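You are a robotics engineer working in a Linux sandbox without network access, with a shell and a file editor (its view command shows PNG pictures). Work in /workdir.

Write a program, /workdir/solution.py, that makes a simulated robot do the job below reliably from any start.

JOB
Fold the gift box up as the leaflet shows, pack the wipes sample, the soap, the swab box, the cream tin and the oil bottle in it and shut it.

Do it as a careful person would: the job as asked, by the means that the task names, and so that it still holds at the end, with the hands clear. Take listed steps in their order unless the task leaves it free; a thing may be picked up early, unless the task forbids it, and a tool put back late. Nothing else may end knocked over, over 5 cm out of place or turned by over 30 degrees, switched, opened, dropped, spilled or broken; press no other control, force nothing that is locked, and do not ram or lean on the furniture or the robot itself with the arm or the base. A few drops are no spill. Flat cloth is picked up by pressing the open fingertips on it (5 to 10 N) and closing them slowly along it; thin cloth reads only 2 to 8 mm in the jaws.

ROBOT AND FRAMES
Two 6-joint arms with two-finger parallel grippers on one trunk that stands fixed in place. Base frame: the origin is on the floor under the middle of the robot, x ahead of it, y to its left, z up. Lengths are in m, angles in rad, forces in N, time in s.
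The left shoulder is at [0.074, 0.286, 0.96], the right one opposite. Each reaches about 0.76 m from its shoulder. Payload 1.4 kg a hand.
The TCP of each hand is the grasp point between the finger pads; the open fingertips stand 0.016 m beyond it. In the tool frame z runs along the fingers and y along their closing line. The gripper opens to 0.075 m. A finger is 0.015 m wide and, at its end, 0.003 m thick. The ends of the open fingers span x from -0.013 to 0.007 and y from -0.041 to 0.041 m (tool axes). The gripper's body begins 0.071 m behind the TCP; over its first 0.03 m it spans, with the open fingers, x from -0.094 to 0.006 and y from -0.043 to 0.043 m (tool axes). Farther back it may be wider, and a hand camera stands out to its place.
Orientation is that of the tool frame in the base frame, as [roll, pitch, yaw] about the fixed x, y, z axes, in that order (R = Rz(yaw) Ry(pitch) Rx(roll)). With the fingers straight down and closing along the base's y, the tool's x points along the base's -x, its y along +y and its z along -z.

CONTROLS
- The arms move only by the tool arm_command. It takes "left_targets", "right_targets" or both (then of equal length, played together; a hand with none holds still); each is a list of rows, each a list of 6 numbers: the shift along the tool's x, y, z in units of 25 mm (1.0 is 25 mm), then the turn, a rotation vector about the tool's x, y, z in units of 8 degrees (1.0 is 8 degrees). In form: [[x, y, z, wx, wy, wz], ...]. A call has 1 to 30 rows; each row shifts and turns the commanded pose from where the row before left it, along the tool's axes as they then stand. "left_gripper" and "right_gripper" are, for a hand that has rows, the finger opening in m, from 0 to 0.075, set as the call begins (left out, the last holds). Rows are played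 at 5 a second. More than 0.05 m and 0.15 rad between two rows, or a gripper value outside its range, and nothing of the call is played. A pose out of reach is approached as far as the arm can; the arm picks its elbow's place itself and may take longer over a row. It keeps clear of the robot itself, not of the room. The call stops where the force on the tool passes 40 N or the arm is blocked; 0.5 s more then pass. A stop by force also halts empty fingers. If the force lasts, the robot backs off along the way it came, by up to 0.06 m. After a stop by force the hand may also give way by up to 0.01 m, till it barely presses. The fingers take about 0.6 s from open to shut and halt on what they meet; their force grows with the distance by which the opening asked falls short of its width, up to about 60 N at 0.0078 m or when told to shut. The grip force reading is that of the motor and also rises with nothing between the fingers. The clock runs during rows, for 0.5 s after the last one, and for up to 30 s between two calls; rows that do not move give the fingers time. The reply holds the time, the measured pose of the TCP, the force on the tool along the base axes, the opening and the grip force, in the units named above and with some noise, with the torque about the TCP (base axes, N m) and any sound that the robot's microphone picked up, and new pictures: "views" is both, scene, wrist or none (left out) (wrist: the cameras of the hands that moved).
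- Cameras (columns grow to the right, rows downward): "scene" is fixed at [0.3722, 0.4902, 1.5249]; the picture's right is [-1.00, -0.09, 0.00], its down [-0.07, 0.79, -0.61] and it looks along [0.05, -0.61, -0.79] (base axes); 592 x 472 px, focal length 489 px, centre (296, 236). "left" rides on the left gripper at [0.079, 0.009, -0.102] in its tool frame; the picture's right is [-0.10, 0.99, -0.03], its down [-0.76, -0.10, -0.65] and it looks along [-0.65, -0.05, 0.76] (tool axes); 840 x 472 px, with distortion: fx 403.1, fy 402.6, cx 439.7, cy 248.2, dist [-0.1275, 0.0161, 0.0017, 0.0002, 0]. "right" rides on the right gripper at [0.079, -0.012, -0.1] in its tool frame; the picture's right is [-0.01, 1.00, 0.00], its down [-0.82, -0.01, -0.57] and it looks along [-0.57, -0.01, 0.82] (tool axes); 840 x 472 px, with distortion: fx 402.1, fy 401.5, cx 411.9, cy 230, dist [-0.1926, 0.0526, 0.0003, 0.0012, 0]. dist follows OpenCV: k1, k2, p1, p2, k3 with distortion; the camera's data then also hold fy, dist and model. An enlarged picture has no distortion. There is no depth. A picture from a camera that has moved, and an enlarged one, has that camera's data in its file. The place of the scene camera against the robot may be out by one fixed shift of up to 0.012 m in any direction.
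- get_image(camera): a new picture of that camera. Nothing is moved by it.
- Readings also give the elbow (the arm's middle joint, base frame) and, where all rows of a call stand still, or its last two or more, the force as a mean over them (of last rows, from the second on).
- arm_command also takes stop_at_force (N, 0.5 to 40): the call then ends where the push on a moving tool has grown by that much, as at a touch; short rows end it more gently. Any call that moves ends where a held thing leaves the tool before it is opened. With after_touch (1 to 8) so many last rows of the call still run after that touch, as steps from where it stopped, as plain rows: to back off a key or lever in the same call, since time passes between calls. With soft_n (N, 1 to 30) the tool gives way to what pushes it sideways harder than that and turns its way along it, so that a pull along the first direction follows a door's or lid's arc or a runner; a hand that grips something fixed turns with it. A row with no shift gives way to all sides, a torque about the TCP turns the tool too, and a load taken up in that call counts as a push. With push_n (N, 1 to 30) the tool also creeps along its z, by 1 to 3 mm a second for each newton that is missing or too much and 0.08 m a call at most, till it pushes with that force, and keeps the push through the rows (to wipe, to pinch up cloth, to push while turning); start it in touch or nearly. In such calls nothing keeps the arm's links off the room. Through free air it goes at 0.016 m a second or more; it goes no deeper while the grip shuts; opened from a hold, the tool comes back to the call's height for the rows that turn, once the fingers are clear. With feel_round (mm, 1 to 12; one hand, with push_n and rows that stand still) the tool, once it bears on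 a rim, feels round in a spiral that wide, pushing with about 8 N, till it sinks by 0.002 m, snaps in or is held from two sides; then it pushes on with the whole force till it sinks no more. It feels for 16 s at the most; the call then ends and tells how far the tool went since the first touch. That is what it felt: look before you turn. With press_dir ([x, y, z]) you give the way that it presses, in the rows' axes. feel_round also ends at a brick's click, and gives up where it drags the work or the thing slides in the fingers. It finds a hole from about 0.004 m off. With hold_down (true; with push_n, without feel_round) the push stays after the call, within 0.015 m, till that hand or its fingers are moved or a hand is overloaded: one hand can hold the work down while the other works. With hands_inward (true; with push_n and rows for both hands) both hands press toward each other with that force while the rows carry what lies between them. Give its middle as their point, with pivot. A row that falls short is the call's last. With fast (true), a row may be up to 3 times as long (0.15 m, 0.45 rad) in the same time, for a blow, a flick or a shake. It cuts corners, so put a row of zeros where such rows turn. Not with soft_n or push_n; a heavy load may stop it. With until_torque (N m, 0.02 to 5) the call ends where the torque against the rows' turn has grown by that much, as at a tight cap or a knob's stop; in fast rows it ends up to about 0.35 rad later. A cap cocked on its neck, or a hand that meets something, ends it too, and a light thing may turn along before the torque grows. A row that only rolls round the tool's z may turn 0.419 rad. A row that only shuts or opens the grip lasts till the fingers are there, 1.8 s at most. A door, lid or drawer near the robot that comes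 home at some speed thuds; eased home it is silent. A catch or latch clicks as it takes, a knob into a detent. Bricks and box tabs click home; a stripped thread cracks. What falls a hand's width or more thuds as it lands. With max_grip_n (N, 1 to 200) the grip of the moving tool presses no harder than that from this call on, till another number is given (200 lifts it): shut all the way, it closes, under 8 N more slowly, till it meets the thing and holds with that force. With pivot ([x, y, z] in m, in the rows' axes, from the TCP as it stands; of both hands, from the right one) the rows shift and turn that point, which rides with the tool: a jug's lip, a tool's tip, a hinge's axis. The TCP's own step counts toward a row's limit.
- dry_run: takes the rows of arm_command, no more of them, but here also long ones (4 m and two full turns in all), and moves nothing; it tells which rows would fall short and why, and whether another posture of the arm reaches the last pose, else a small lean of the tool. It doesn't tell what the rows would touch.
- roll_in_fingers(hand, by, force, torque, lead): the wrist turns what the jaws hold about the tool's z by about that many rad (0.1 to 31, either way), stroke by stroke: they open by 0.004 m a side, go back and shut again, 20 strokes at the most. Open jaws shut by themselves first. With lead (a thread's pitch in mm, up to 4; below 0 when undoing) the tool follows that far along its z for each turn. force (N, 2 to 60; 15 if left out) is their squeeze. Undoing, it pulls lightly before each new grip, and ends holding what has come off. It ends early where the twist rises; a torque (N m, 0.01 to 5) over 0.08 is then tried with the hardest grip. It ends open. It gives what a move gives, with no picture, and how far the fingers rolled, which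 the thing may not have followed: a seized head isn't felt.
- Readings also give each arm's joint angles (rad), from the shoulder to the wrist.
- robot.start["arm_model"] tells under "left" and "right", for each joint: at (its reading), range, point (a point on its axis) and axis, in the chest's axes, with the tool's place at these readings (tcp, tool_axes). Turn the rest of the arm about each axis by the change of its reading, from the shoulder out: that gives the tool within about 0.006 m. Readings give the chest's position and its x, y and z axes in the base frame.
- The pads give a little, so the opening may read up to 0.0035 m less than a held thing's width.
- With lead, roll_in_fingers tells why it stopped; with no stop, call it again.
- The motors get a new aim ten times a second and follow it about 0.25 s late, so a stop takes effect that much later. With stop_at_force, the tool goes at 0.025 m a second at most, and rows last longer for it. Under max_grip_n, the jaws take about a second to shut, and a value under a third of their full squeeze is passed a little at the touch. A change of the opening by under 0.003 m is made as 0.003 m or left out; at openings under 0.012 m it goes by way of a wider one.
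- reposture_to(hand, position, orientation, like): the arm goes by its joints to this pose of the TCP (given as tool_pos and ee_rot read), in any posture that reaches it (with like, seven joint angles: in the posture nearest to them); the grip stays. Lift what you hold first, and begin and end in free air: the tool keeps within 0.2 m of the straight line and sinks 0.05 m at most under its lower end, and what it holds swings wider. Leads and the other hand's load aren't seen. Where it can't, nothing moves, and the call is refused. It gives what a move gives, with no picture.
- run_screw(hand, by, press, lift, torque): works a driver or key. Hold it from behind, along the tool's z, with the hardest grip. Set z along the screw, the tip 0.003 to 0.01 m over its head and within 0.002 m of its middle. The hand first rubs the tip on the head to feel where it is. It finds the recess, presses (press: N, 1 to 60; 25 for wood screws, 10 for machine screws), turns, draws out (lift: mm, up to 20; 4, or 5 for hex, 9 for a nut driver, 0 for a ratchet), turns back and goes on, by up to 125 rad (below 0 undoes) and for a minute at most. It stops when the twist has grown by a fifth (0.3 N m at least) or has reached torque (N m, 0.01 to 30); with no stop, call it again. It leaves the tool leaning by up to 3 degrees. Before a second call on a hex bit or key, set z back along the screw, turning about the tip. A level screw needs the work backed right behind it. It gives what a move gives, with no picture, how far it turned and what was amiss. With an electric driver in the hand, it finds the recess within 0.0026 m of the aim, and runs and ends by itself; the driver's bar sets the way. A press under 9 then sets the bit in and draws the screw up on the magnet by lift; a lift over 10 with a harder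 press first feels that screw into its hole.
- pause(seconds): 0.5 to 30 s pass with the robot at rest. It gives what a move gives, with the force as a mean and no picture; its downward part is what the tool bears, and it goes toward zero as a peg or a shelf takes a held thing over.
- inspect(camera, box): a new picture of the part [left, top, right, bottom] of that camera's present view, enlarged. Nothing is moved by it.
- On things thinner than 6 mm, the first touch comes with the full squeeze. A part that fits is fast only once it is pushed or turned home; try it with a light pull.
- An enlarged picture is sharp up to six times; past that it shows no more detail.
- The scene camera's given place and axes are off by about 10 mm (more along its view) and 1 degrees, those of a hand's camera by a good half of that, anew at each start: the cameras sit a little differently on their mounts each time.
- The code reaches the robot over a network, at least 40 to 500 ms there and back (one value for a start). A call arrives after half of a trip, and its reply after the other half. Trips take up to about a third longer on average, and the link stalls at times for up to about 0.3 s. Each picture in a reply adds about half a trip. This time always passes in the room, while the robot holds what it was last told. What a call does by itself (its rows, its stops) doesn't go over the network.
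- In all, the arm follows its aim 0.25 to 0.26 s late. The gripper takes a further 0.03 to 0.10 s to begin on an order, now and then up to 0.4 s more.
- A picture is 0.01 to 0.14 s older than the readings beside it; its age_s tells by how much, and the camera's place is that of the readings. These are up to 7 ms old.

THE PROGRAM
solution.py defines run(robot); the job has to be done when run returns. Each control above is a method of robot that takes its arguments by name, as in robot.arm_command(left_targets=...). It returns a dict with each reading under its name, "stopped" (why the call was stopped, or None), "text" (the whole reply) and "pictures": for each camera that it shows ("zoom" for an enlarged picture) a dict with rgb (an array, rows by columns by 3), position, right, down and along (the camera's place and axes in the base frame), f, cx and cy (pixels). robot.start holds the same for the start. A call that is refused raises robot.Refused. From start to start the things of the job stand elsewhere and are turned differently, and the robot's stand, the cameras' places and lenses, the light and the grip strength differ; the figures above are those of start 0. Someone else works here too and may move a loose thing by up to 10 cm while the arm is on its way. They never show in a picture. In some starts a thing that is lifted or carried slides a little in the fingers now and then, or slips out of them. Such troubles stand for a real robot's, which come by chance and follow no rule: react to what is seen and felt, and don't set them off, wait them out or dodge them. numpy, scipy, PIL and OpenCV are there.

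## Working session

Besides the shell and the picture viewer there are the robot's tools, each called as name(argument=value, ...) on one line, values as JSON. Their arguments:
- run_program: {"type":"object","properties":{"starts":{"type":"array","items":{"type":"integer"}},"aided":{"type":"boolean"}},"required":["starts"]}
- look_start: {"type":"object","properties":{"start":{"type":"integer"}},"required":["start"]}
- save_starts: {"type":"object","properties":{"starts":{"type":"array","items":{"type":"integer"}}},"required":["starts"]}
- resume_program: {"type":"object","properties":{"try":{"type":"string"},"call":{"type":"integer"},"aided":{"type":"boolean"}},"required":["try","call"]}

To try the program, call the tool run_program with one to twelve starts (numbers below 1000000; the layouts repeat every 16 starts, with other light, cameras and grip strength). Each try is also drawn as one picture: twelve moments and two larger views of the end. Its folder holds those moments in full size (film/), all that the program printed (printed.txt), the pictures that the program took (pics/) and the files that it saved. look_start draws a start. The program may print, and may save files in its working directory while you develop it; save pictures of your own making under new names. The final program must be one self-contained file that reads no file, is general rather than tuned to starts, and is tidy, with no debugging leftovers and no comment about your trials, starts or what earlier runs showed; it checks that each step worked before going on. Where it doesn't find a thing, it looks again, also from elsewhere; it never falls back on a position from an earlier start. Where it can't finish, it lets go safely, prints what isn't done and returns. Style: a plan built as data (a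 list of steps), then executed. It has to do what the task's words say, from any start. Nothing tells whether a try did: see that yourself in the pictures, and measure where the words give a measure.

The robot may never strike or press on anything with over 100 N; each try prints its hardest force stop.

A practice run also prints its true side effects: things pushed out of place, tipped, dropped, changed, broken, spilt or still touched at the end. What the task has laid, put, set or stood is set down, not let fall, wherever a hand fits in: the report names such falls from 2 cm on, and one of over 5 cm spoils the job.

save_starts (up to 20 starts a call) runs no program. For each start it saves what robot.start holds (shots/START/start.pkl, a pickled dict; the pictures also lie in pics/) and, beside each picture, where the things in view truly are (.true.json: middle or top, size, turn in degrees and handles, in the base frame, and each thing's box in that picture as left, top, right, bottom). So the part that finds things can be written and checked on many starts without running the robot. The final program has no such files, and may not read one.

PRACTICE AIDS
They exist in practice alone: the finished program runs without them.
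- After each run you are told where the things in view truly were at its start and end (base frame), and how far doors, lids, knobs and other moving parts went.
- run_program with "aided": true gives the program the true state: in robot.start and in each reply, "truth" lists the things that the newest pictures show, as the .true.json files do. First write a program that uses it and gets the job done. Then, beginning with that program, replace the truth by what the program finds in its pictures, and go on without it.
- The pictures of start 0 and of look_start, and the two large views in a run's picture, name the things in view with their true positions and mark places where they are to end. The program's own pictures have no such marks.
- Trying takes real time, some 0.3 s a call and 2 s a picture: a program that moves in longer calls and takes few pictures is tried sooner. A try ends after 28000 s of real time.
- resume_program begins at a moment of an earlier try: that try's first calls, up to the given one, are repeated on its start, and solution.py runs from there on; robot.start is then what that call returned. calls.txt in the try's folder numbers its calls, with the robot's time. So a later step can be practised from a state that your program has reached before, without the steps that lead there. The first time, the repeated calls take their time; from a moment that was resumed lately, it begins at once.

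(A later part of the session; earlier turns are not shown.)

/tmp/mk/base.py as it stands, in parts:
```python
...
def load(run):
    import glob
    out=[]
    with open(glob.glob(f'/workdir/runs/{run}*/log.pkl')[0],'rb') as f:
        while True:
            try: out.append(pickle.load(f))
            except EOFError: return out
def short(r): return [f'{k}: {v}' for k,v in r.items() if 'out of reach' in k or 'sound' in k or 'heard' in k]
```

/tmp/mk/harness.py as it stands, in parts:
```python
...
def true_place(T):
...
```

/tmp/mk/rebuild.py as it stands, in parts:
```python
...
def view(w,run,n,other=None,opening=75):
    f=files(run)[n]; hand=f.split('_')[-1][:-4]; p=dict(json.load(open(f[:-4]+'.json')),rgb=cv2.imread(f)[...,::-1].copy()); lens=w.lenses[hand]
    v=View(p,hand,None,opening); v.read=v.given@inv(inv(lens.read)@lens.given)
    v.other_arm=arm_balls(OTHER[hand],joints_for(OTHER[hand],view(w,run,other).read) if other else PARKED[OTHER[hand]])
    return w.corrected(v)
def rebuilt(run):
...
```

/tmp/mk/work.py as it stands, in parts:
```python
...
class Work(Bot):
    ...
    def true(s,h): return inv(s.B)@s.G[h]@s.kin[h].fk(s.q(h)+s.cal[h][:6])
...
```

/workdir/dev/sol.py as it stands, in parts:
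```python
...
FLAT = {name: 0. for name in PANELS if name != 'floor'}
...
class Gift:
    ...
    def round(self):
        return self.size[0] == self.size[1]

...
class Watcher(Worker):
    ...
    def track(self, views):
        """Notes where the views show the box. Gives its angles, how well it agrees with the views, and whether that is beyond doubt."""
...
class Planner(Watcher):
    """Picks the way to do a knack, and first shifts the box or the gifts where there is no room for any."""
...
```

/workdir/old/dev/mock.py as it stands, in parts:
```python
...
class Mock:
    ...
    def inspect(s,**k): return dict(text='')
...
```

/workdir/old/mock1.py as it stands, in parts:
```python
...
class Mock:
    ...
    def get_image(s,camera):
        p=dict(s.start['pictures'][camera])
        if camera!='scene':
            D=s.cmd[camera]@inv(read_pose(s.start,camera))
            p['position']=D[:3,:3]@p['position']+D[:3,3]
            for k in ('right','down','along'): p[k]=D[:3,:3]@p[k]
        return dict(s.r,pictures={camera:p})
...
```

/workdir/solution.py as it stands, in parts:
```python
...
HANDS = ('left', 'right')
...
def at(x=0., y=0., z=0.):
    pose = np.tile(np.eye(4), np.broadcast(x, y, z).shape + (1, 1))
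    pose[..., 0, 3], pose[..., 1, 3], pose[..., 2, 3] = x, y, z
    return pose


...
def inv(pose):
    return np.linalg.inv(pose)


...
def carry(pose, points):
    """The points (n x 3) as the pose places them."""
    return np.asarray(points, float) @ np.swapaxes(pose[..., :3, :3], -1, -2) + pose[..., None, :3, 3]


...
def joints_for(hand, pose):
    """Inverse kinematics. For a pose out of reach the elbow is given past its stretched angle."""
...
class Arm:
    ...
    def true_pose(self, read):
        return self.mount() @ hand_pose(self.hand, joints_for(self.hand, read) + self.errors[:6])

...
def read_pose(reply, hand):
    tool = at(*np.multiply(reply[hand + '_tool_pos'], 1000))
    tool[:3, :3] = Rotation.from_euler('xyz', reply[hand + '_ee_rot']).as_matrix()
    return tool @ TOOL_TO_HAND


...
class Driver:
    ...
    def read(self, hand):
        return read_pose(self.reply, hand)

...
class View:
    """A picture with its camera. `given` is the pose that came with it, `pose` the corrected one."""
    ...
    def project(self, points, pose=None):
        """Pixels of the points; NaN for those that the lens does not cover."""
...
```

View /tmp/m.png

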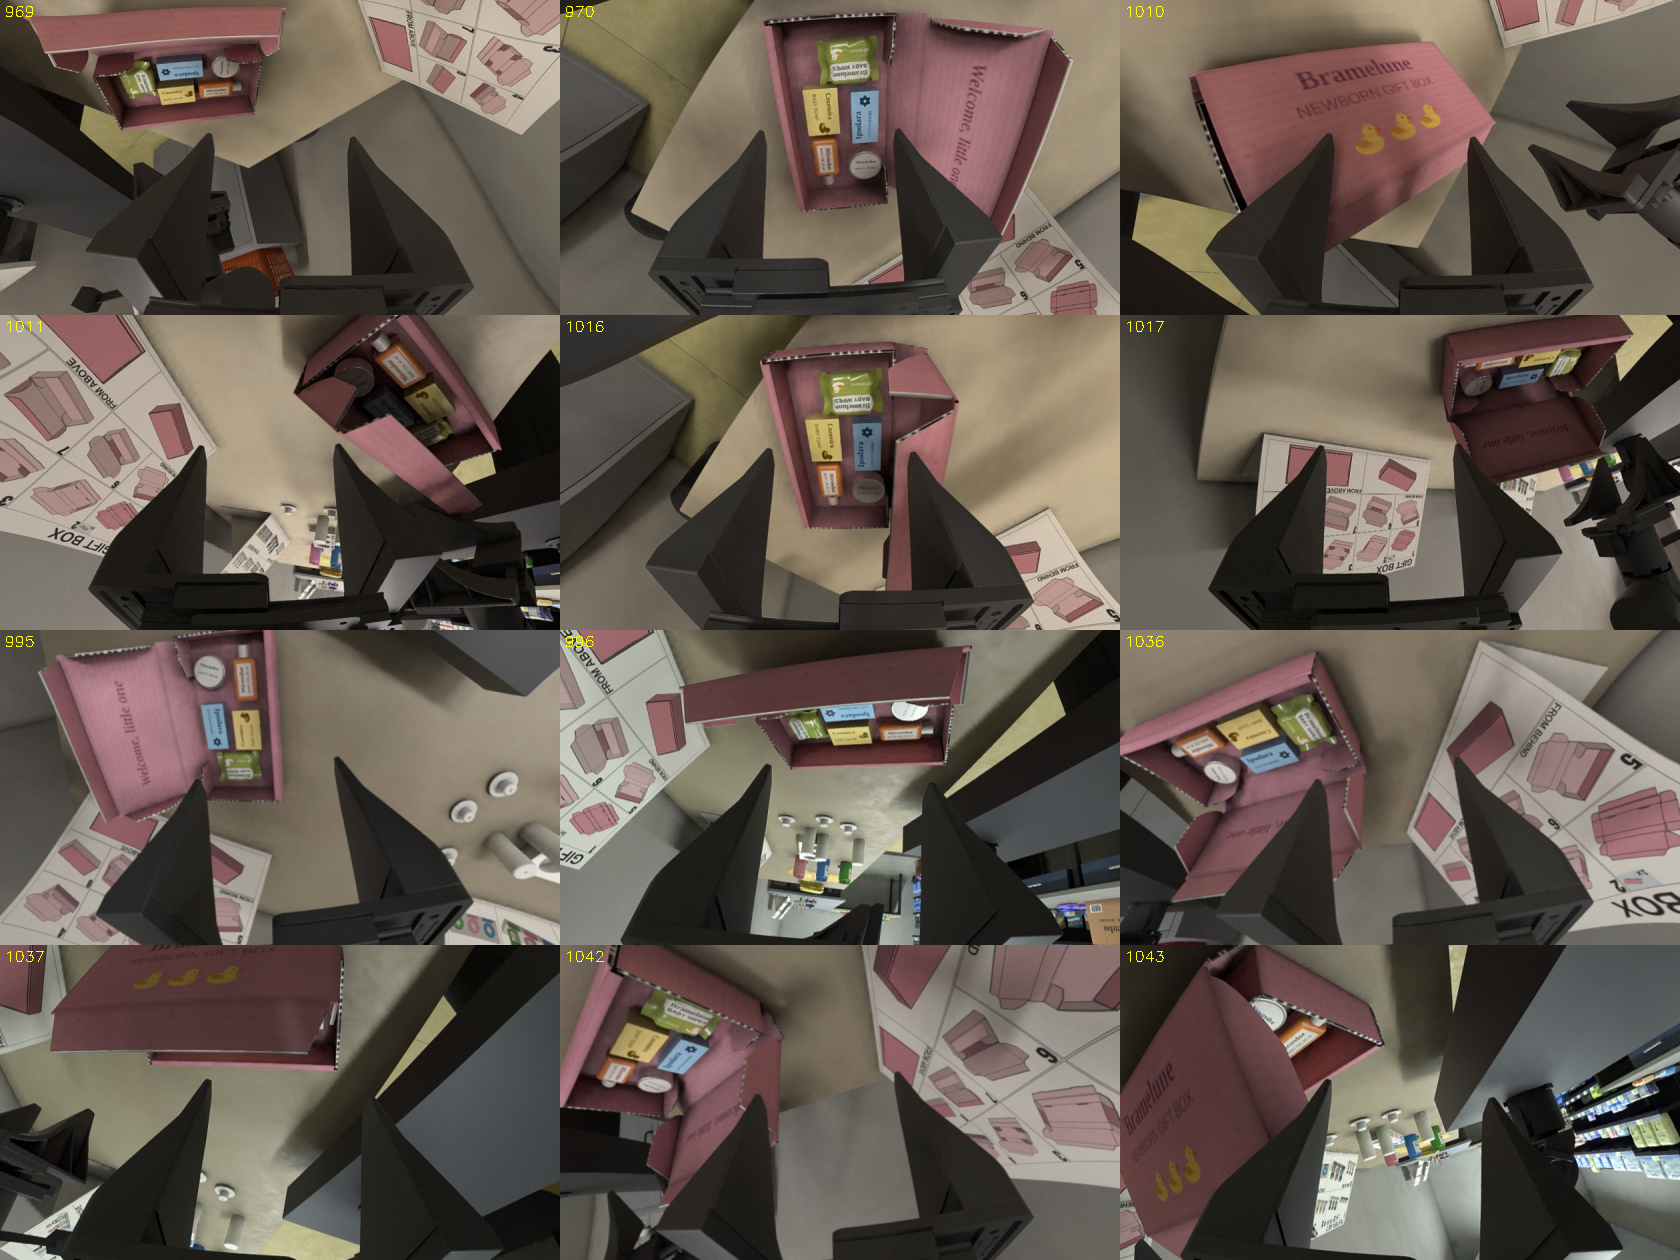

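save_starts(starts=[185,189])

```text
shots/185: start.pkl, pics/000_scene.true.json, pics/000_right.true.json, pics/000_left.true.json
shots/189: start.pkl, pics/000_scene.true.json, pics/000_right.true.json, pics/000_left.true.json
```

```bash
cd /workdir && cat > /tmp/fit.py <<'E'
import sys; sys.path.insert(0,'/workdir/dev')
from rebuild import *
run=sys.argv[1]; w=rebuilt(run); w.gifts={}; w.feared={}
base={**dict.fromkeys(FLAT,89.),'left wing':96,'right wing':96,'flap':60}
cfg={'128_start185':([345.,17,-10],[((969,970),47,0),((1010,1011,1016,1017),52,52),((1027,1028,1033,1034),52,52)]),
     '128_start189':([362.,165,-151],[((995,996),47,0),((1036,1037,1042,1043),52,52)])}[run]
w.place=np.array(cfg[0]); out=[]
for ns,bw,lid in cfg[1]:
    V=[view(w,run,n,ns[i^1]) for i,n in enumerate(ns)]
    w.angles={**base,'back wall':bw,'lid':lid}; w.expected={}
    for _ in range(2): A,ag,sure=Planner.track(w,V); w.angles=A
    print(ns,np.round(w.place,1),short(A),round(ag,2),sure); out.append((w.place,A))
pickle.dump(out,open(f'/tmp/s{run[-3:]}.pkl','wb'))
E
(python /tmp/fit.py 128_start185 > /tmp/f185.txt 2>&1 &); python /tmp/fit.py 128_start189 | cut -c1-200; sleep 15; cut -c1-200 /tmp/f185.txt
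```

```text
l1 l1 l1 l1 l1 r0 r1 r1 r1 r1 r1 r1 r1 r1 r1 l0 l1 l1 l1 l1 
[277.5 198.5  73. ]
750.1527437758176
{'wipes sample': array([ 396. , -116.5, -111. ]), 'soap': array([ 255.5,  -98. , -180. ]), 'swab box': array([529. ,  98.5, -99. ]), 'oil bottle': array([550.5,  -3. , -36. ]), 'cream tin': array([ 31
[ 0.5  0.6 -0.1  4.2 -2.4 -3.6  1.5  5.2 -4.1 -0.  -1.2  0.1  1.7 -0.1 12.3 -0.1  0.   0. ]
[-0.   1.   0.7  2.1  1.1 -0.6 -1.5 -5.2  4.1 -0.6 -0.8 -0.  -9.2 -2.   5.6  0.5  0.2 -0.2]
(995, 996) [ 353.3  164.5 -151. ] fw=89 wt=89 iw=89 bw=43 flap=64 ls=90 lfe=89 lbe=89 lw=97 rs=90 rfe=89 rbe=90 rw=96 0.8 True
(1036, 1037, 1042, 1043) [ 353.4  164.9 -151.5] fw=90 wt=89 iw=90 bw=52 lid=50 flap=63 ls=90 lfe=89 lbe=89 lw=96 rs=90 rfe=89 rbe=89 rw=94 0.7 False
l1 l1 l1 l1 l1 r1 r1 r1 r1 r1 r1 r1 r1 r1 r1 l1 l1 l1 l1 l1 
[364.  160.6 116.8]
745.9087052739733
{'wipes sample': array([607. ,  32.1, -72. ]), 'soap': array([ 430. , -247.4,  -51. ]), 'swab box': array([564. , -34.4, -45. ]), 'oil bottle': array([465.5, -69.4, 123. ]), 'cream tin': array([320.2,
[ 0.2  0.2  0.5  0.7 -1.8  0.5  1.4  0.6 -0.9  0.2 -0.6  0.   1.1  7.   3.7  0.2 -0.2  0.1]
[ 0.2  0.3 -0.4  1.1 -1.  -2.  -1.4 -0.6  0.9 -0.5 -0.3  0.   3.6  2.7 -4.7 -0.1  0.6 -0.5]
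(969, 970) [352.6  58.1 -11.1] fw=90 wt=89 iw=90 bw=42 flap=63 ls=91 lfe=89 lbe=93 lw=95 rs=90 rfe=89 rbe=92 rw=96 0.82 True
(1010, 1011, 1016, 1017) [344.9  14.5 -11.1] fw=86 wt=71 iw=89 bw=66 lid=64 flap=62 ls=90 lfe=89 lbe=89 lw=147 rs=91 rfe=89 rbe=89 rw=97 0.47 False
(1027, 1028, 1033, 1034) [342.4  14.4  -9.8] fw=90 wt=89 iw=89 bw=50 lid=45 flap=63 ls=90 lfe=89 lbe=89 lw=96 rs=91 rfe=89 rbe=90 rw=97 0.78 False
```

```bash
cd /workdir && python - <<'E'
import glob,os,time
last=None
for d in sorted(glob.glob('runs/0[56]*'))[:20]+sorted(glob.glob('runs/10[5-9]*'))+sorted(glob.glob('runs/11[0-2]*')):
    F=[f for f in glob.glob(d+'/*') if os.path.isfile(f)]; T=[os.path.getmtime(f) for f in F]
    n=[l for l in open(d+'/calls.txt')] if os.path.exists(d+'/calls.txt') else []
    cks=sorted(int(f.split('ck')[-1][:-4]) for f in glob.glob(d+'/ck*.pkl'))
    print(d[5:],time.strftime('%H:%M',time.gmtime(max(T))),f'{(max(T)-last)/60:.0f}min' if last else '',len(n),cks[:1],[l.strip()[:60] for l in n if not l[0].isdigit()][:1]); last=max(T)
E
```

```text
050_start11 03:29  252 [235] []
051_start11 03:32 3min 270 [253] []
052_start11 03:33 1min 261 [253] []
053_start11 03:35 2min 272 [253] []
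054_start11 03:37 2min 276 [253] []
055_start11 03:41 4min 259 [214] []
056_start11 03:47 6min 268 [214] []
057_start11 03:51 4min 264 [249] []
058_start11 03:53 2min 281 [249] []
059_start11 03:54 2min 262 [249] []
060_start11 03:58 4min 313 [249] []
061_start11 04:06 8min 394 [324] []
062_start11 04:12 6min 412 [324] []
063_start11 04:20 7min 482 [424] []
064_start11 04:26 6min 501 [474] []
065_start11 04:29 3min 521 [497] []
066_start11 04:32 3min 530 [500] []
067_start0 04:36 4min 63 [63] []
067_start1 04:36 0min 63 [63] []
067_start2 04:36 -0min 63 [63] []
105_start144 02:06 1290min 872 [872] []
106_start144 02:14 8min 943 [864] []
107_start144 02:19 5min 870 [870] []
108_start144 02:24 5min 897 [865] []
109_start144 02:28 4min 869 [869] []
110_start144 02:32 4min 880 [848] []
111_start144 02:38 6min 901 [869] []
112_start144 02:43 6min 907 [875] []
```

```bash
cd /workdir && sed -n 903,916p runs/128_start185/calls.txt | tr '\n' ';'; cat > dev/probe.py <<'E'
import sys; sys.path.insert(0,'/workdir/dev')
from again import *
def run(robot):
    name=open('/workdir/dev/todo.txt').read().split()[0]
    w=rebuilt(name); t=Tap(robot,0)
    b=next(x for f in glob.glob(f"/workdir/shots/{name.split('start')[1]}/pics/*.true.json") for x in (lambda j:j if isinstance(j,list) else j['things'])(json.load(open(f))) if x['name']=='gift box')
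    w.fix=at(*w.place[:2])@inv(at(b['centre'][0]*1000,b['centre'][1]*1000))
    for c in ('scene','left','right'): r=t.get_image(camera=c)
    T=t.truth; P('S',r['clock'],tr(T)); B=at(z=w.table)@w.fix@true_place(T)
    for h in HANDS:
        H=inv(B)@w.arms[h].true_pose(read_pose(r,h)); P('S',h,I(H[:3,3]),'z',I(H[:3,2]*10),'y',I(H[:3,1]*10),'F',I(-B[:3,:3].T@r[h+'_ft_force']),'q',I(joints_for(h,read_pose(r,h))))
    u=View(pickle.load(open(f"/workdir/shots/{name.split('start')[1]}/start.pkl",'rb'))['pictures']['scene']).project(carry(B,[[0,0,50]]))[0]
    with suppress(Exception): t.inspect(camera='scene',box=[int(u[0]-110),int(u[1]-90),int(u[0]+110),int(u[1]+80)])
E
cp dev/probe.py solution.py; echo 128_start185 > dev/todo.txt
```

```text
903 2093.8 s arm_command;904 2094.5 s reposture_to;905 2094.6 s get_image;906 2094.7 s get_image;907 2101.6 s arm_command;908 2102.3 s reposture_to;909 2105.7 s arm_command;910 2106.5 s reposture_to;911 2106.5 s get_image;912 2110.6 s arm_command;913 2111.4 s reposture_to;914 2114.2 s arm_command;915 2120.8 s arm_command;916 2123.5 s arm_command;
```

resume_program(try="128_start185", call=907, aided=true)

```text
start 185: the program crashed; ended at 2102 s after 3 calls; force stops 0; side effects: none; picture: runs/130_start185/film.png
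truly, at the start (base frame, m): gift box middle [0.368, 0.164, 0.747], turned 117.0 degrees; wipes sample middle [0.61, 0.037, 0.756], turned 104.0 degrees; gift box inside top [0.366, 0.163, 0.748], turned 117.0 degrees; soap middle [0.432, -0.242, 0.755], turned -51.0 degrees; swab box middle [0.569, -0.029, 0.754], turned 135.0 degrees; cream tin middle [0.324, -0.07, 0.754], turned -153.0 degrees; oil bottle middle [0.469, -0.065, 0.754], turned 121.0 degrees; gift box back wall middle [0.29, 0.125, 0.747], turned to -0.0 degrees (shut 90.0, open 0.0); gift box right side middle [0.303, 0.293, 0.747], turned to -0.0 degrees (shut 90.0, open 0.0); gift box front wall middle [0.445, 0.203, 0.747], turned to -0.1 degrees (shut 90.0, open 0.0); gift box right back ear middle [0.226, 0.253, 0.747], turned to 0.0 degrees (shut 90.0, open 0.0); gift box wall top middle [0.468, 0.215, 0.747], turned to 0.0 degrees (shut 90.0, open 0.0); gift box right front ear middle [0.382, 0.333, 0.747], turned to -0.0 degrees (shut 90.0, open 0.0); gift box inner wall middle [0.491, 0.226, 0.747], turned to 0.0 degrees (shut 90.0, open 0.0); gift box lid middle [0.218, 0.088, 0.747], turned to 0.1 degrees (shut 90.0, open 0.0); gift box right lid wing middle [0.155, 0.206, 0.747], turned to 0.0 degrees (shut 90.0, open 0.0)
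truly, at the end (base frame, m): gift box middle [0.357, 0.063, 0.746], turned -11.0 degrees; wipes sample middle [0.29, 0.092, 0.759], turned -99.0 degrees; gift box inside top [0.357, 0.064, 0.748], turned -11.0 degrees; soap middle [0.339, 0.047, 0.758], turned -11.0 degrees; swab box middle [0.361, 0.095, 0.757], turned 169.0 degrees; cream tin middle [0.432, 0.081, 0.757], turned 77.0 degrees; oil bottle middle [0.413, 0.03, 0.757], turned -11.0 degrees; gift box lid flap middle [0.39, 0.239, 0.875], turned to 62.5 degrees (shut 90.0, open 0.0); gift box right lid wing middle [0.494, 0.17, 0.831], turned to 96.4 degrees (shut 90.0, open 0.0); gift box lid middle [0.383, 0.201, 0.817], turned to 0.0 degrees (shut 90.0, open 0.0); gift box left lid wing middle [0.268, 0.213, 0.831], turned to 95.1 degrees (shut 90.0, open 0.0); gift box back wall middle [0.372, 0.142, 0.762], turned to 42.7 degrees (shut 90.0, open 0.0); gift box right back ear middle [0.462, 0.103, 0.769], turned to 92.8 degrees (shut 90.0, open 0.0); gift box left back ear middle [0.273, 0.139, 0.769], turned to 92.3 degrees (shut 90.0, open 0.0); gift box right side middle [0.476, 0.04, 0.769], turned to 90.1 degrees (shut 90.0, open 0.0); gift box leaflet middle [0.737, 0.215, 0.878], turned -58.0 degrees
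truly, parts that move: gift box back wall turns from 90 (shut) to 0 (open) degrees: -0 at the start, -0.4 to 90.7 on the way, 42.7 at the end; gift box right side turns from 90 (shut) to 0 (open) degrees: -0 at the start, -0.1 to 131.7 on the way, 90.1 at the end; gift box front wall turns from 90 (shut) to 0 (open) degrees: -0.1 at the start, -3.5 to 91.6 on the way, 89.3 at the end; gift box right back ear turns from 90 (shut) to 0 (open) degrees: 0 at the start, -0.4 to 157.6 on the way, 92.8 at the end; gift box wall top turns from 90 (shut) to 0 (open) degrees: 0 at the start, 0 to 98.5 on the way, 87.9 at the end; gift box right front ear turns from 90 (shut) to 0 (open) degrees: -0 at the start, -0 to 154.6 on the way, 89.6 at the end; gift box inner wall turns from 90 (shut) to 0 (open) degrees: 0 at the start, 0 to 109.2 on the way, 91.2 at the end; gift box lid turns from 90 (shut) to 0 (open) degrees: 0.1 at the start, -0.6 to 11 on the way, 0 at the end
Traceback (most recent call last):
  File "solution.py", line 9, in run
    T=t.truth; P('S',r['clock'],tr(T)); B=at(z=w.table)@w.fix@true_place(T)
                     ~^^^^^^^^^
KeyError: 'clock'
```

```bash
cd /workdir; r=$(ls -d runs/*start185 | tail -1); cat $r/out.txt
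```

```text
cat: runs/130_start185/out.txt: No such file or directory
```

```bash
cd /workdir && sed -i "s/: r=t.get_image(camera=c)/: t.get_image(camera=c); r=robot.start/" dev/probe.py && cp dev/probe.py solution.py
```

```text
(no output)
```

resume_program(try="128_start185", call=916, aided=true)

```text
start 185: the program ran to its end; ended at 2124 s after 4 calls; force stops 0; side effects: gift lid is still touched; gift roll is still touched; gift flap is still touched; picture: runs/131_start185/film.png
truly, at the start (base frame, m): gift box middle [0.368, 0.164, 0.747], turned 117.0 degrees; wipes sample middle [0.61, 0.037, 0.756], turned 104.0 degrees; gift box inside top [0.366, 0.163, 0.748], turned 117.0 degrees; soap middle [0.432, -0.242, 0.755], turned -51.0 degrees; swab box middle [0.569, -0.029, 0.754], turned 135.0 degrees; cream tin middle [0.324, -0.07, 0.754], turned -153.0 degrees; oil bottle middle [0.469, -0.065, 0.754], turned 121.0 degrees; gift box back wall middle [0.29, 0.125, 0.747], turned to -0.0 degrees (shut 90.0, open 0.0); gift box right side middle [0.303, 0.293, 0.747], turned to -0.0 degrees (shut 90.0, open 0.0); gift box front wall middle [0.445, 0.203, 0.747], turned to -0.1 degrees (shut 90.0, open 0.0); gift box right back ear middle [0.226, 0.253, 0.747], turned to 0.0 degrees (shut 90.0, open 0.0); gift box wall top middle [0.468, 0.215, 0.747], turned to 0.0 degrees (shut 90.0, open 0.0); gift box right front ear middle [0.382, 0.333, 0.747], turned to -0.0 degrees (shut 90.0, open 0.0); gift box inner wall middle [0.491, 0.226, 0.747], turned to 0.0 degrees (shut 90.0, open 0.0); gift box lid middle [0.218, 0.088, 0.747], turned to 0.1 degrees (shut 90.0, open 0.0); gift box right lid wing middle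 [0.155, 0.206, 0.747], turned to 0.0 degrees (shut 90.0, open 0.0)
truly, at the end (base frame, m): gift box middle [0.357, 0.063, 0.746], turned -11.0 degrees; cream tin middle [0.432, 0.081, 0.757], turned 77.0 degrees; oil bottle middle [0.413, 0.03, 0.757], turned -11.0 degrees; gift box wall top middle [0.345, 0.003, 0.792], turned to 87.9 degrees (shut 90.0, open 0.0); gift box lid middle [0.359, 0.076, 0.823], turned to 57.6 degrees (shut 90.0, open 0.0); gift box lid flap middle [0.347, 0.011, 0.844], turned to 62.5 degrees (shut 90.0, open 0.0); gift box front wall middle [0.345, -0.001, 0.769], turned to 89.5 degrees (shut 90.0, open 0.0); gift box back wall middle [0.369, 0.125, 0.769], turned to 90.7 degrees (shut 90.0, open 0.0); gift box right back ear middle [0.462, 0.103, 0.769], turned to 93.2 degrees (shut 90.0, open 0.0); gift box right lid wing middle [0.47, 0.043, 0.81], turned to 96.4 degrees (shut 90.0, open 0.0); gift box right side middle [0.476, 0.04, 0.769], turned to 90.0 degrees (shut 90.0, open 0.0); gift box left side middle [0.237, 0.085, 0.769], turned to 89.1 degrees (shut 90.0, open 0.0); gift box leaflet middle [0.737, 0.215, 0.878], turned -58.0 degrees; tub nozzle middle [0.186, 0.465, 0.758], turned -54.0 degrees
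truly, parts that move: gift box back wall turns from 90 (shut) to 0 (open) degrees: -0 at the start, -0 to 90.7 on the way, 90.7 at the end; gift box right side turns from 90 (shut) to 0 (open) degrees: -0 at the start, -0 to 90.1 on the way, 90 at the end; gift box front wall turns from 90 (shut) to 0 (open) degrees: -0.1 at the start, -0.1 to 89.5 on the way, 89.5 at the end; gift box right back ear turns from 90 (shut) to 0 (open) degrees: 0 at the start, 0 to 93.2 on the way, 93.2 at the end; gift box wall top turns from 90 (shut) to 0 (open) degrees: 0 at the start, 0 to 87.9 on the way, 87.9 at the end; gift box right front ear turns from 90 (shut) to 0 (open) degrees: -0 at the start, -0 to 89.6 on the way, 89.6 at the end; gift box inner wall turns from 90 (shut) to 0 (open) degrees: 0 at the start, 0 to 91.2 on the way, 91.2 at the end; gift box lid turns from 90 (shut) to 0 (open) degrees: 0.1 at the start, 0 to 57.6 on the way, 57.6 at the end
```

```bash
cd /workdir; r=$(ls -d runs/*start185 | tail -1); cat $r/out.txt; ls $r/pics
```

```text
S 2123.5 box [357  63 746] -11 fw=90 wt=88 iw=91 bw=91 lid=58 flap=62 ls=89 lfe=90 lbe=93 rs=90 rfe=90 rbe=93 rw=96
S left [2,38,57] z [0,6,8] y [-10,0,0] F [-2,-3,-3] q [-16,36,15,34,-37,-7]
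S right [7,-49,49] z [4,-6,7] y [-3,6,8] F [0,1,-14] q [24,45,17,21,50,98]
984_scene.json
984_scene.png
985_left.json
985_left.png
986_right.json
986_right.png
987_zoom.json
987_zoom.png
```

resume_program(try="128_start185", call=929, aided=true)

```text
start 185: the program ran to its end; ended at 2142 s after 4 calls; force stops 0; side effects: gift lid is still touched; gift flap is still touched; picture: runs/132_start185/film.png
truly, at the start (base frame, m): gift box middle [0.368, 0.164, 0.747], turned 117.0 degrees; wipes sample middle [0.61, 0.037, 0.756], turned 104.0 degrees; gift box inside top [0.366, 0.163, 0.748], turned 117.0 degrees; soap middle [0.432, -0.242, 0.755], turned -51.0 degrees; swab box middle [0.569, -0.029, 0.754], turned 135.0 degrees; cream tin middle [0.324, -0.07, 0.754], turned -153.0 degrees; oil bottle middle [0.469, -0.065, 0.754], turned 121.0 degrees; gift box back wall middle [0.29, 0.125, 0.747], turned to -0.0 degrees (shut 90.0, open 0.0); gift box right side middle [0.303, 0.293, 0.747], turned to -0.0 degrees (shut 90.0, open 0.0); gift box front wall middle [0.445, 0.203, 0.747], turned to -0.1 degrees (shut 90.0, open 0.0); gift box right back ear middle [0.226, 0.253, 0.747], turned to 0.0 degrees (shut 90.0, open 0.0); gift box wall top middle [0.468, 0.215, 0.747], turned to 0.0 degrees (shut 90.0, open 0.0); gift box right front ear middle [0.382, 0.333, 0.747], turned to -0.0 degrees (shut 90.0, open 0.0); gift box inner wall middle [0.491, 0.226, 0.747], turned to 0.0 degrees (shut 90.0, open 0.0); gift box lid middle [0.218, 0.088, 0.747], turned to 0.1 degrees (shut 90.0, open 0.0); gift box right lid wing middle [0.155, 0.206, 0.747], turned to 0.0 degrees (shut 90.0, open 0.0)
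truly, at the end (base frame, m): gift box middle [0.357, 0.064, 0.746], turned -8.0 degrees; wipes sample middle [0.289, 0.091, 0.759], turned -96.0 degrees; soap middle [0.34, 0.048, 0.758], turned -9.0 degrees; cream tin middle [0.432, 0.086, 0.757], turned 79.0 degrees; oil bottle middle [0.415, 0.035, 0.757], turned -8.0 degrees; gift box wall top middle [0.348, 0.004, 0.792], turned to 87.9 degrees (shut 90.0, open 0.0); gift box lid flap middle [0.351, 0.024, 0.835], turned to 109.0 degrees (shut 90.0, open 0.0); gift box lid middle [0.359, 0.077, 0.822], turned to 58.0 degrees (shut 90.0, open 0.0); gift box inner wall middle [0.349, 0.008, 0.77], turned to 91.2 degrees (shut 90.0, open 0.0); gift box front wall middle [0.348, 0.001, 0.769], turned to 89.3 degrees (shut 90.0, open 0.0); gift box back wall middle [0.366, 0.127, 0.769], turned to 90.7 degrees (shut 90.0, open 0.0); gift box right back ear middle [0.46, 0.109, 0.769], turned to 93.2 degrees (shut 90.0, open 0.0); gift box right lid wing middle [0.471, 0.05, 0.81], turned to 96.4 degrees (shut 90.0, open 0.0); gift box right side middle [0.477, 0.047, 0.769], turned to 90.0 degrees (shut 90.0, open 0.0); gift box left lid wing middle [0.243, 0.083, 0.81], turned to 95.1 degrees (shut 90.0, open 0.0); gift box left side middle [0.236, 0.082, 0.769], turned to 89.1 degrees (shut 90.0, open 0.0)
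truly, parts that move: gift box back wall turns from 90 (shut) to 0 (open) degrees: -0 at the start, -0 to 90.7 on the way, 90.7 at the end; gift box right side turns from 90 (shut) to 0 (open) degrees: -0 at the start, -0 to 90 on the way, 90 at the end; gift box front wall turns from 90 (shut) to 0 (open) degrees: -0.1 at the start, -0.1 to 89.5 on the way, 89.3 at the end; gift box right back ear turns from 90 (shut) to 0 (open) degrees: 0 at the start, 0 to 93.2 on the way, 93.2 at the end; gift box wall top turns from 90 (shut) to 0 (open) degrees: 0 at the start, 0 to 87.9 on the way, 87.9 at the end; gift box right front ear turns from 90 (shut) to 0 (open) degrees: -0 at the start, -0 to -0 on the way, -0 at the end; gift box inner wall turns from 90 (shut) to 0 (open) degrees: 0 at the start, 0 to 91.2 on the way, 91.2 at the end; gift box lid turns from 90 (shut) to 0 (open) degrees: 0.1 at the start, 0.1 to 59.9 on the way, 58 at the end
```

```bash
cd /workdir; r=$(ls -d runs/*start185 | tail -1); cat $r/out.txt
```

```text
S 2141.6 box [357  64 746] -8 fw=89 wt=88 iw=91 bw=91 lid=58 flap=109 ls=89 lbe=93 lw=95 rs=90 rbe=93 rw=96
S left [4,37,57] z [1,6,8] y [-10,0,0] F [1,-4,-5] q [-15,38,12,38,-37,-6]
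S right [7,-44,54] z [2,-3,9] y [-10,0,2] F [-3,3,2] q [35,48,-10,49,21,46]
```

```bash
cd /workdir && cp dev/sol_128.py solution.py && dev/build && cmp dev/sol.py solution.py && wc -l solution.py && python -c "import ast;ast.parse(open('solution.py').read())" && grep -n -i -E "truth|open\(|np\.load|pickle|imwrite|savez|start [0-9]|trial" solution.py | head; ls runs | tail -15; df -h . | tail -1
```

```text
2497 solution.py
123_start1113
123_start169
127_start168
128_start1145
128_start184
128_start185
128_start186
128_start187
128_start188
128_start189
128_start190
128_start191
130_start185
131_start185
132_start185
/dev/vda        252G   21G   61G  26% /
```

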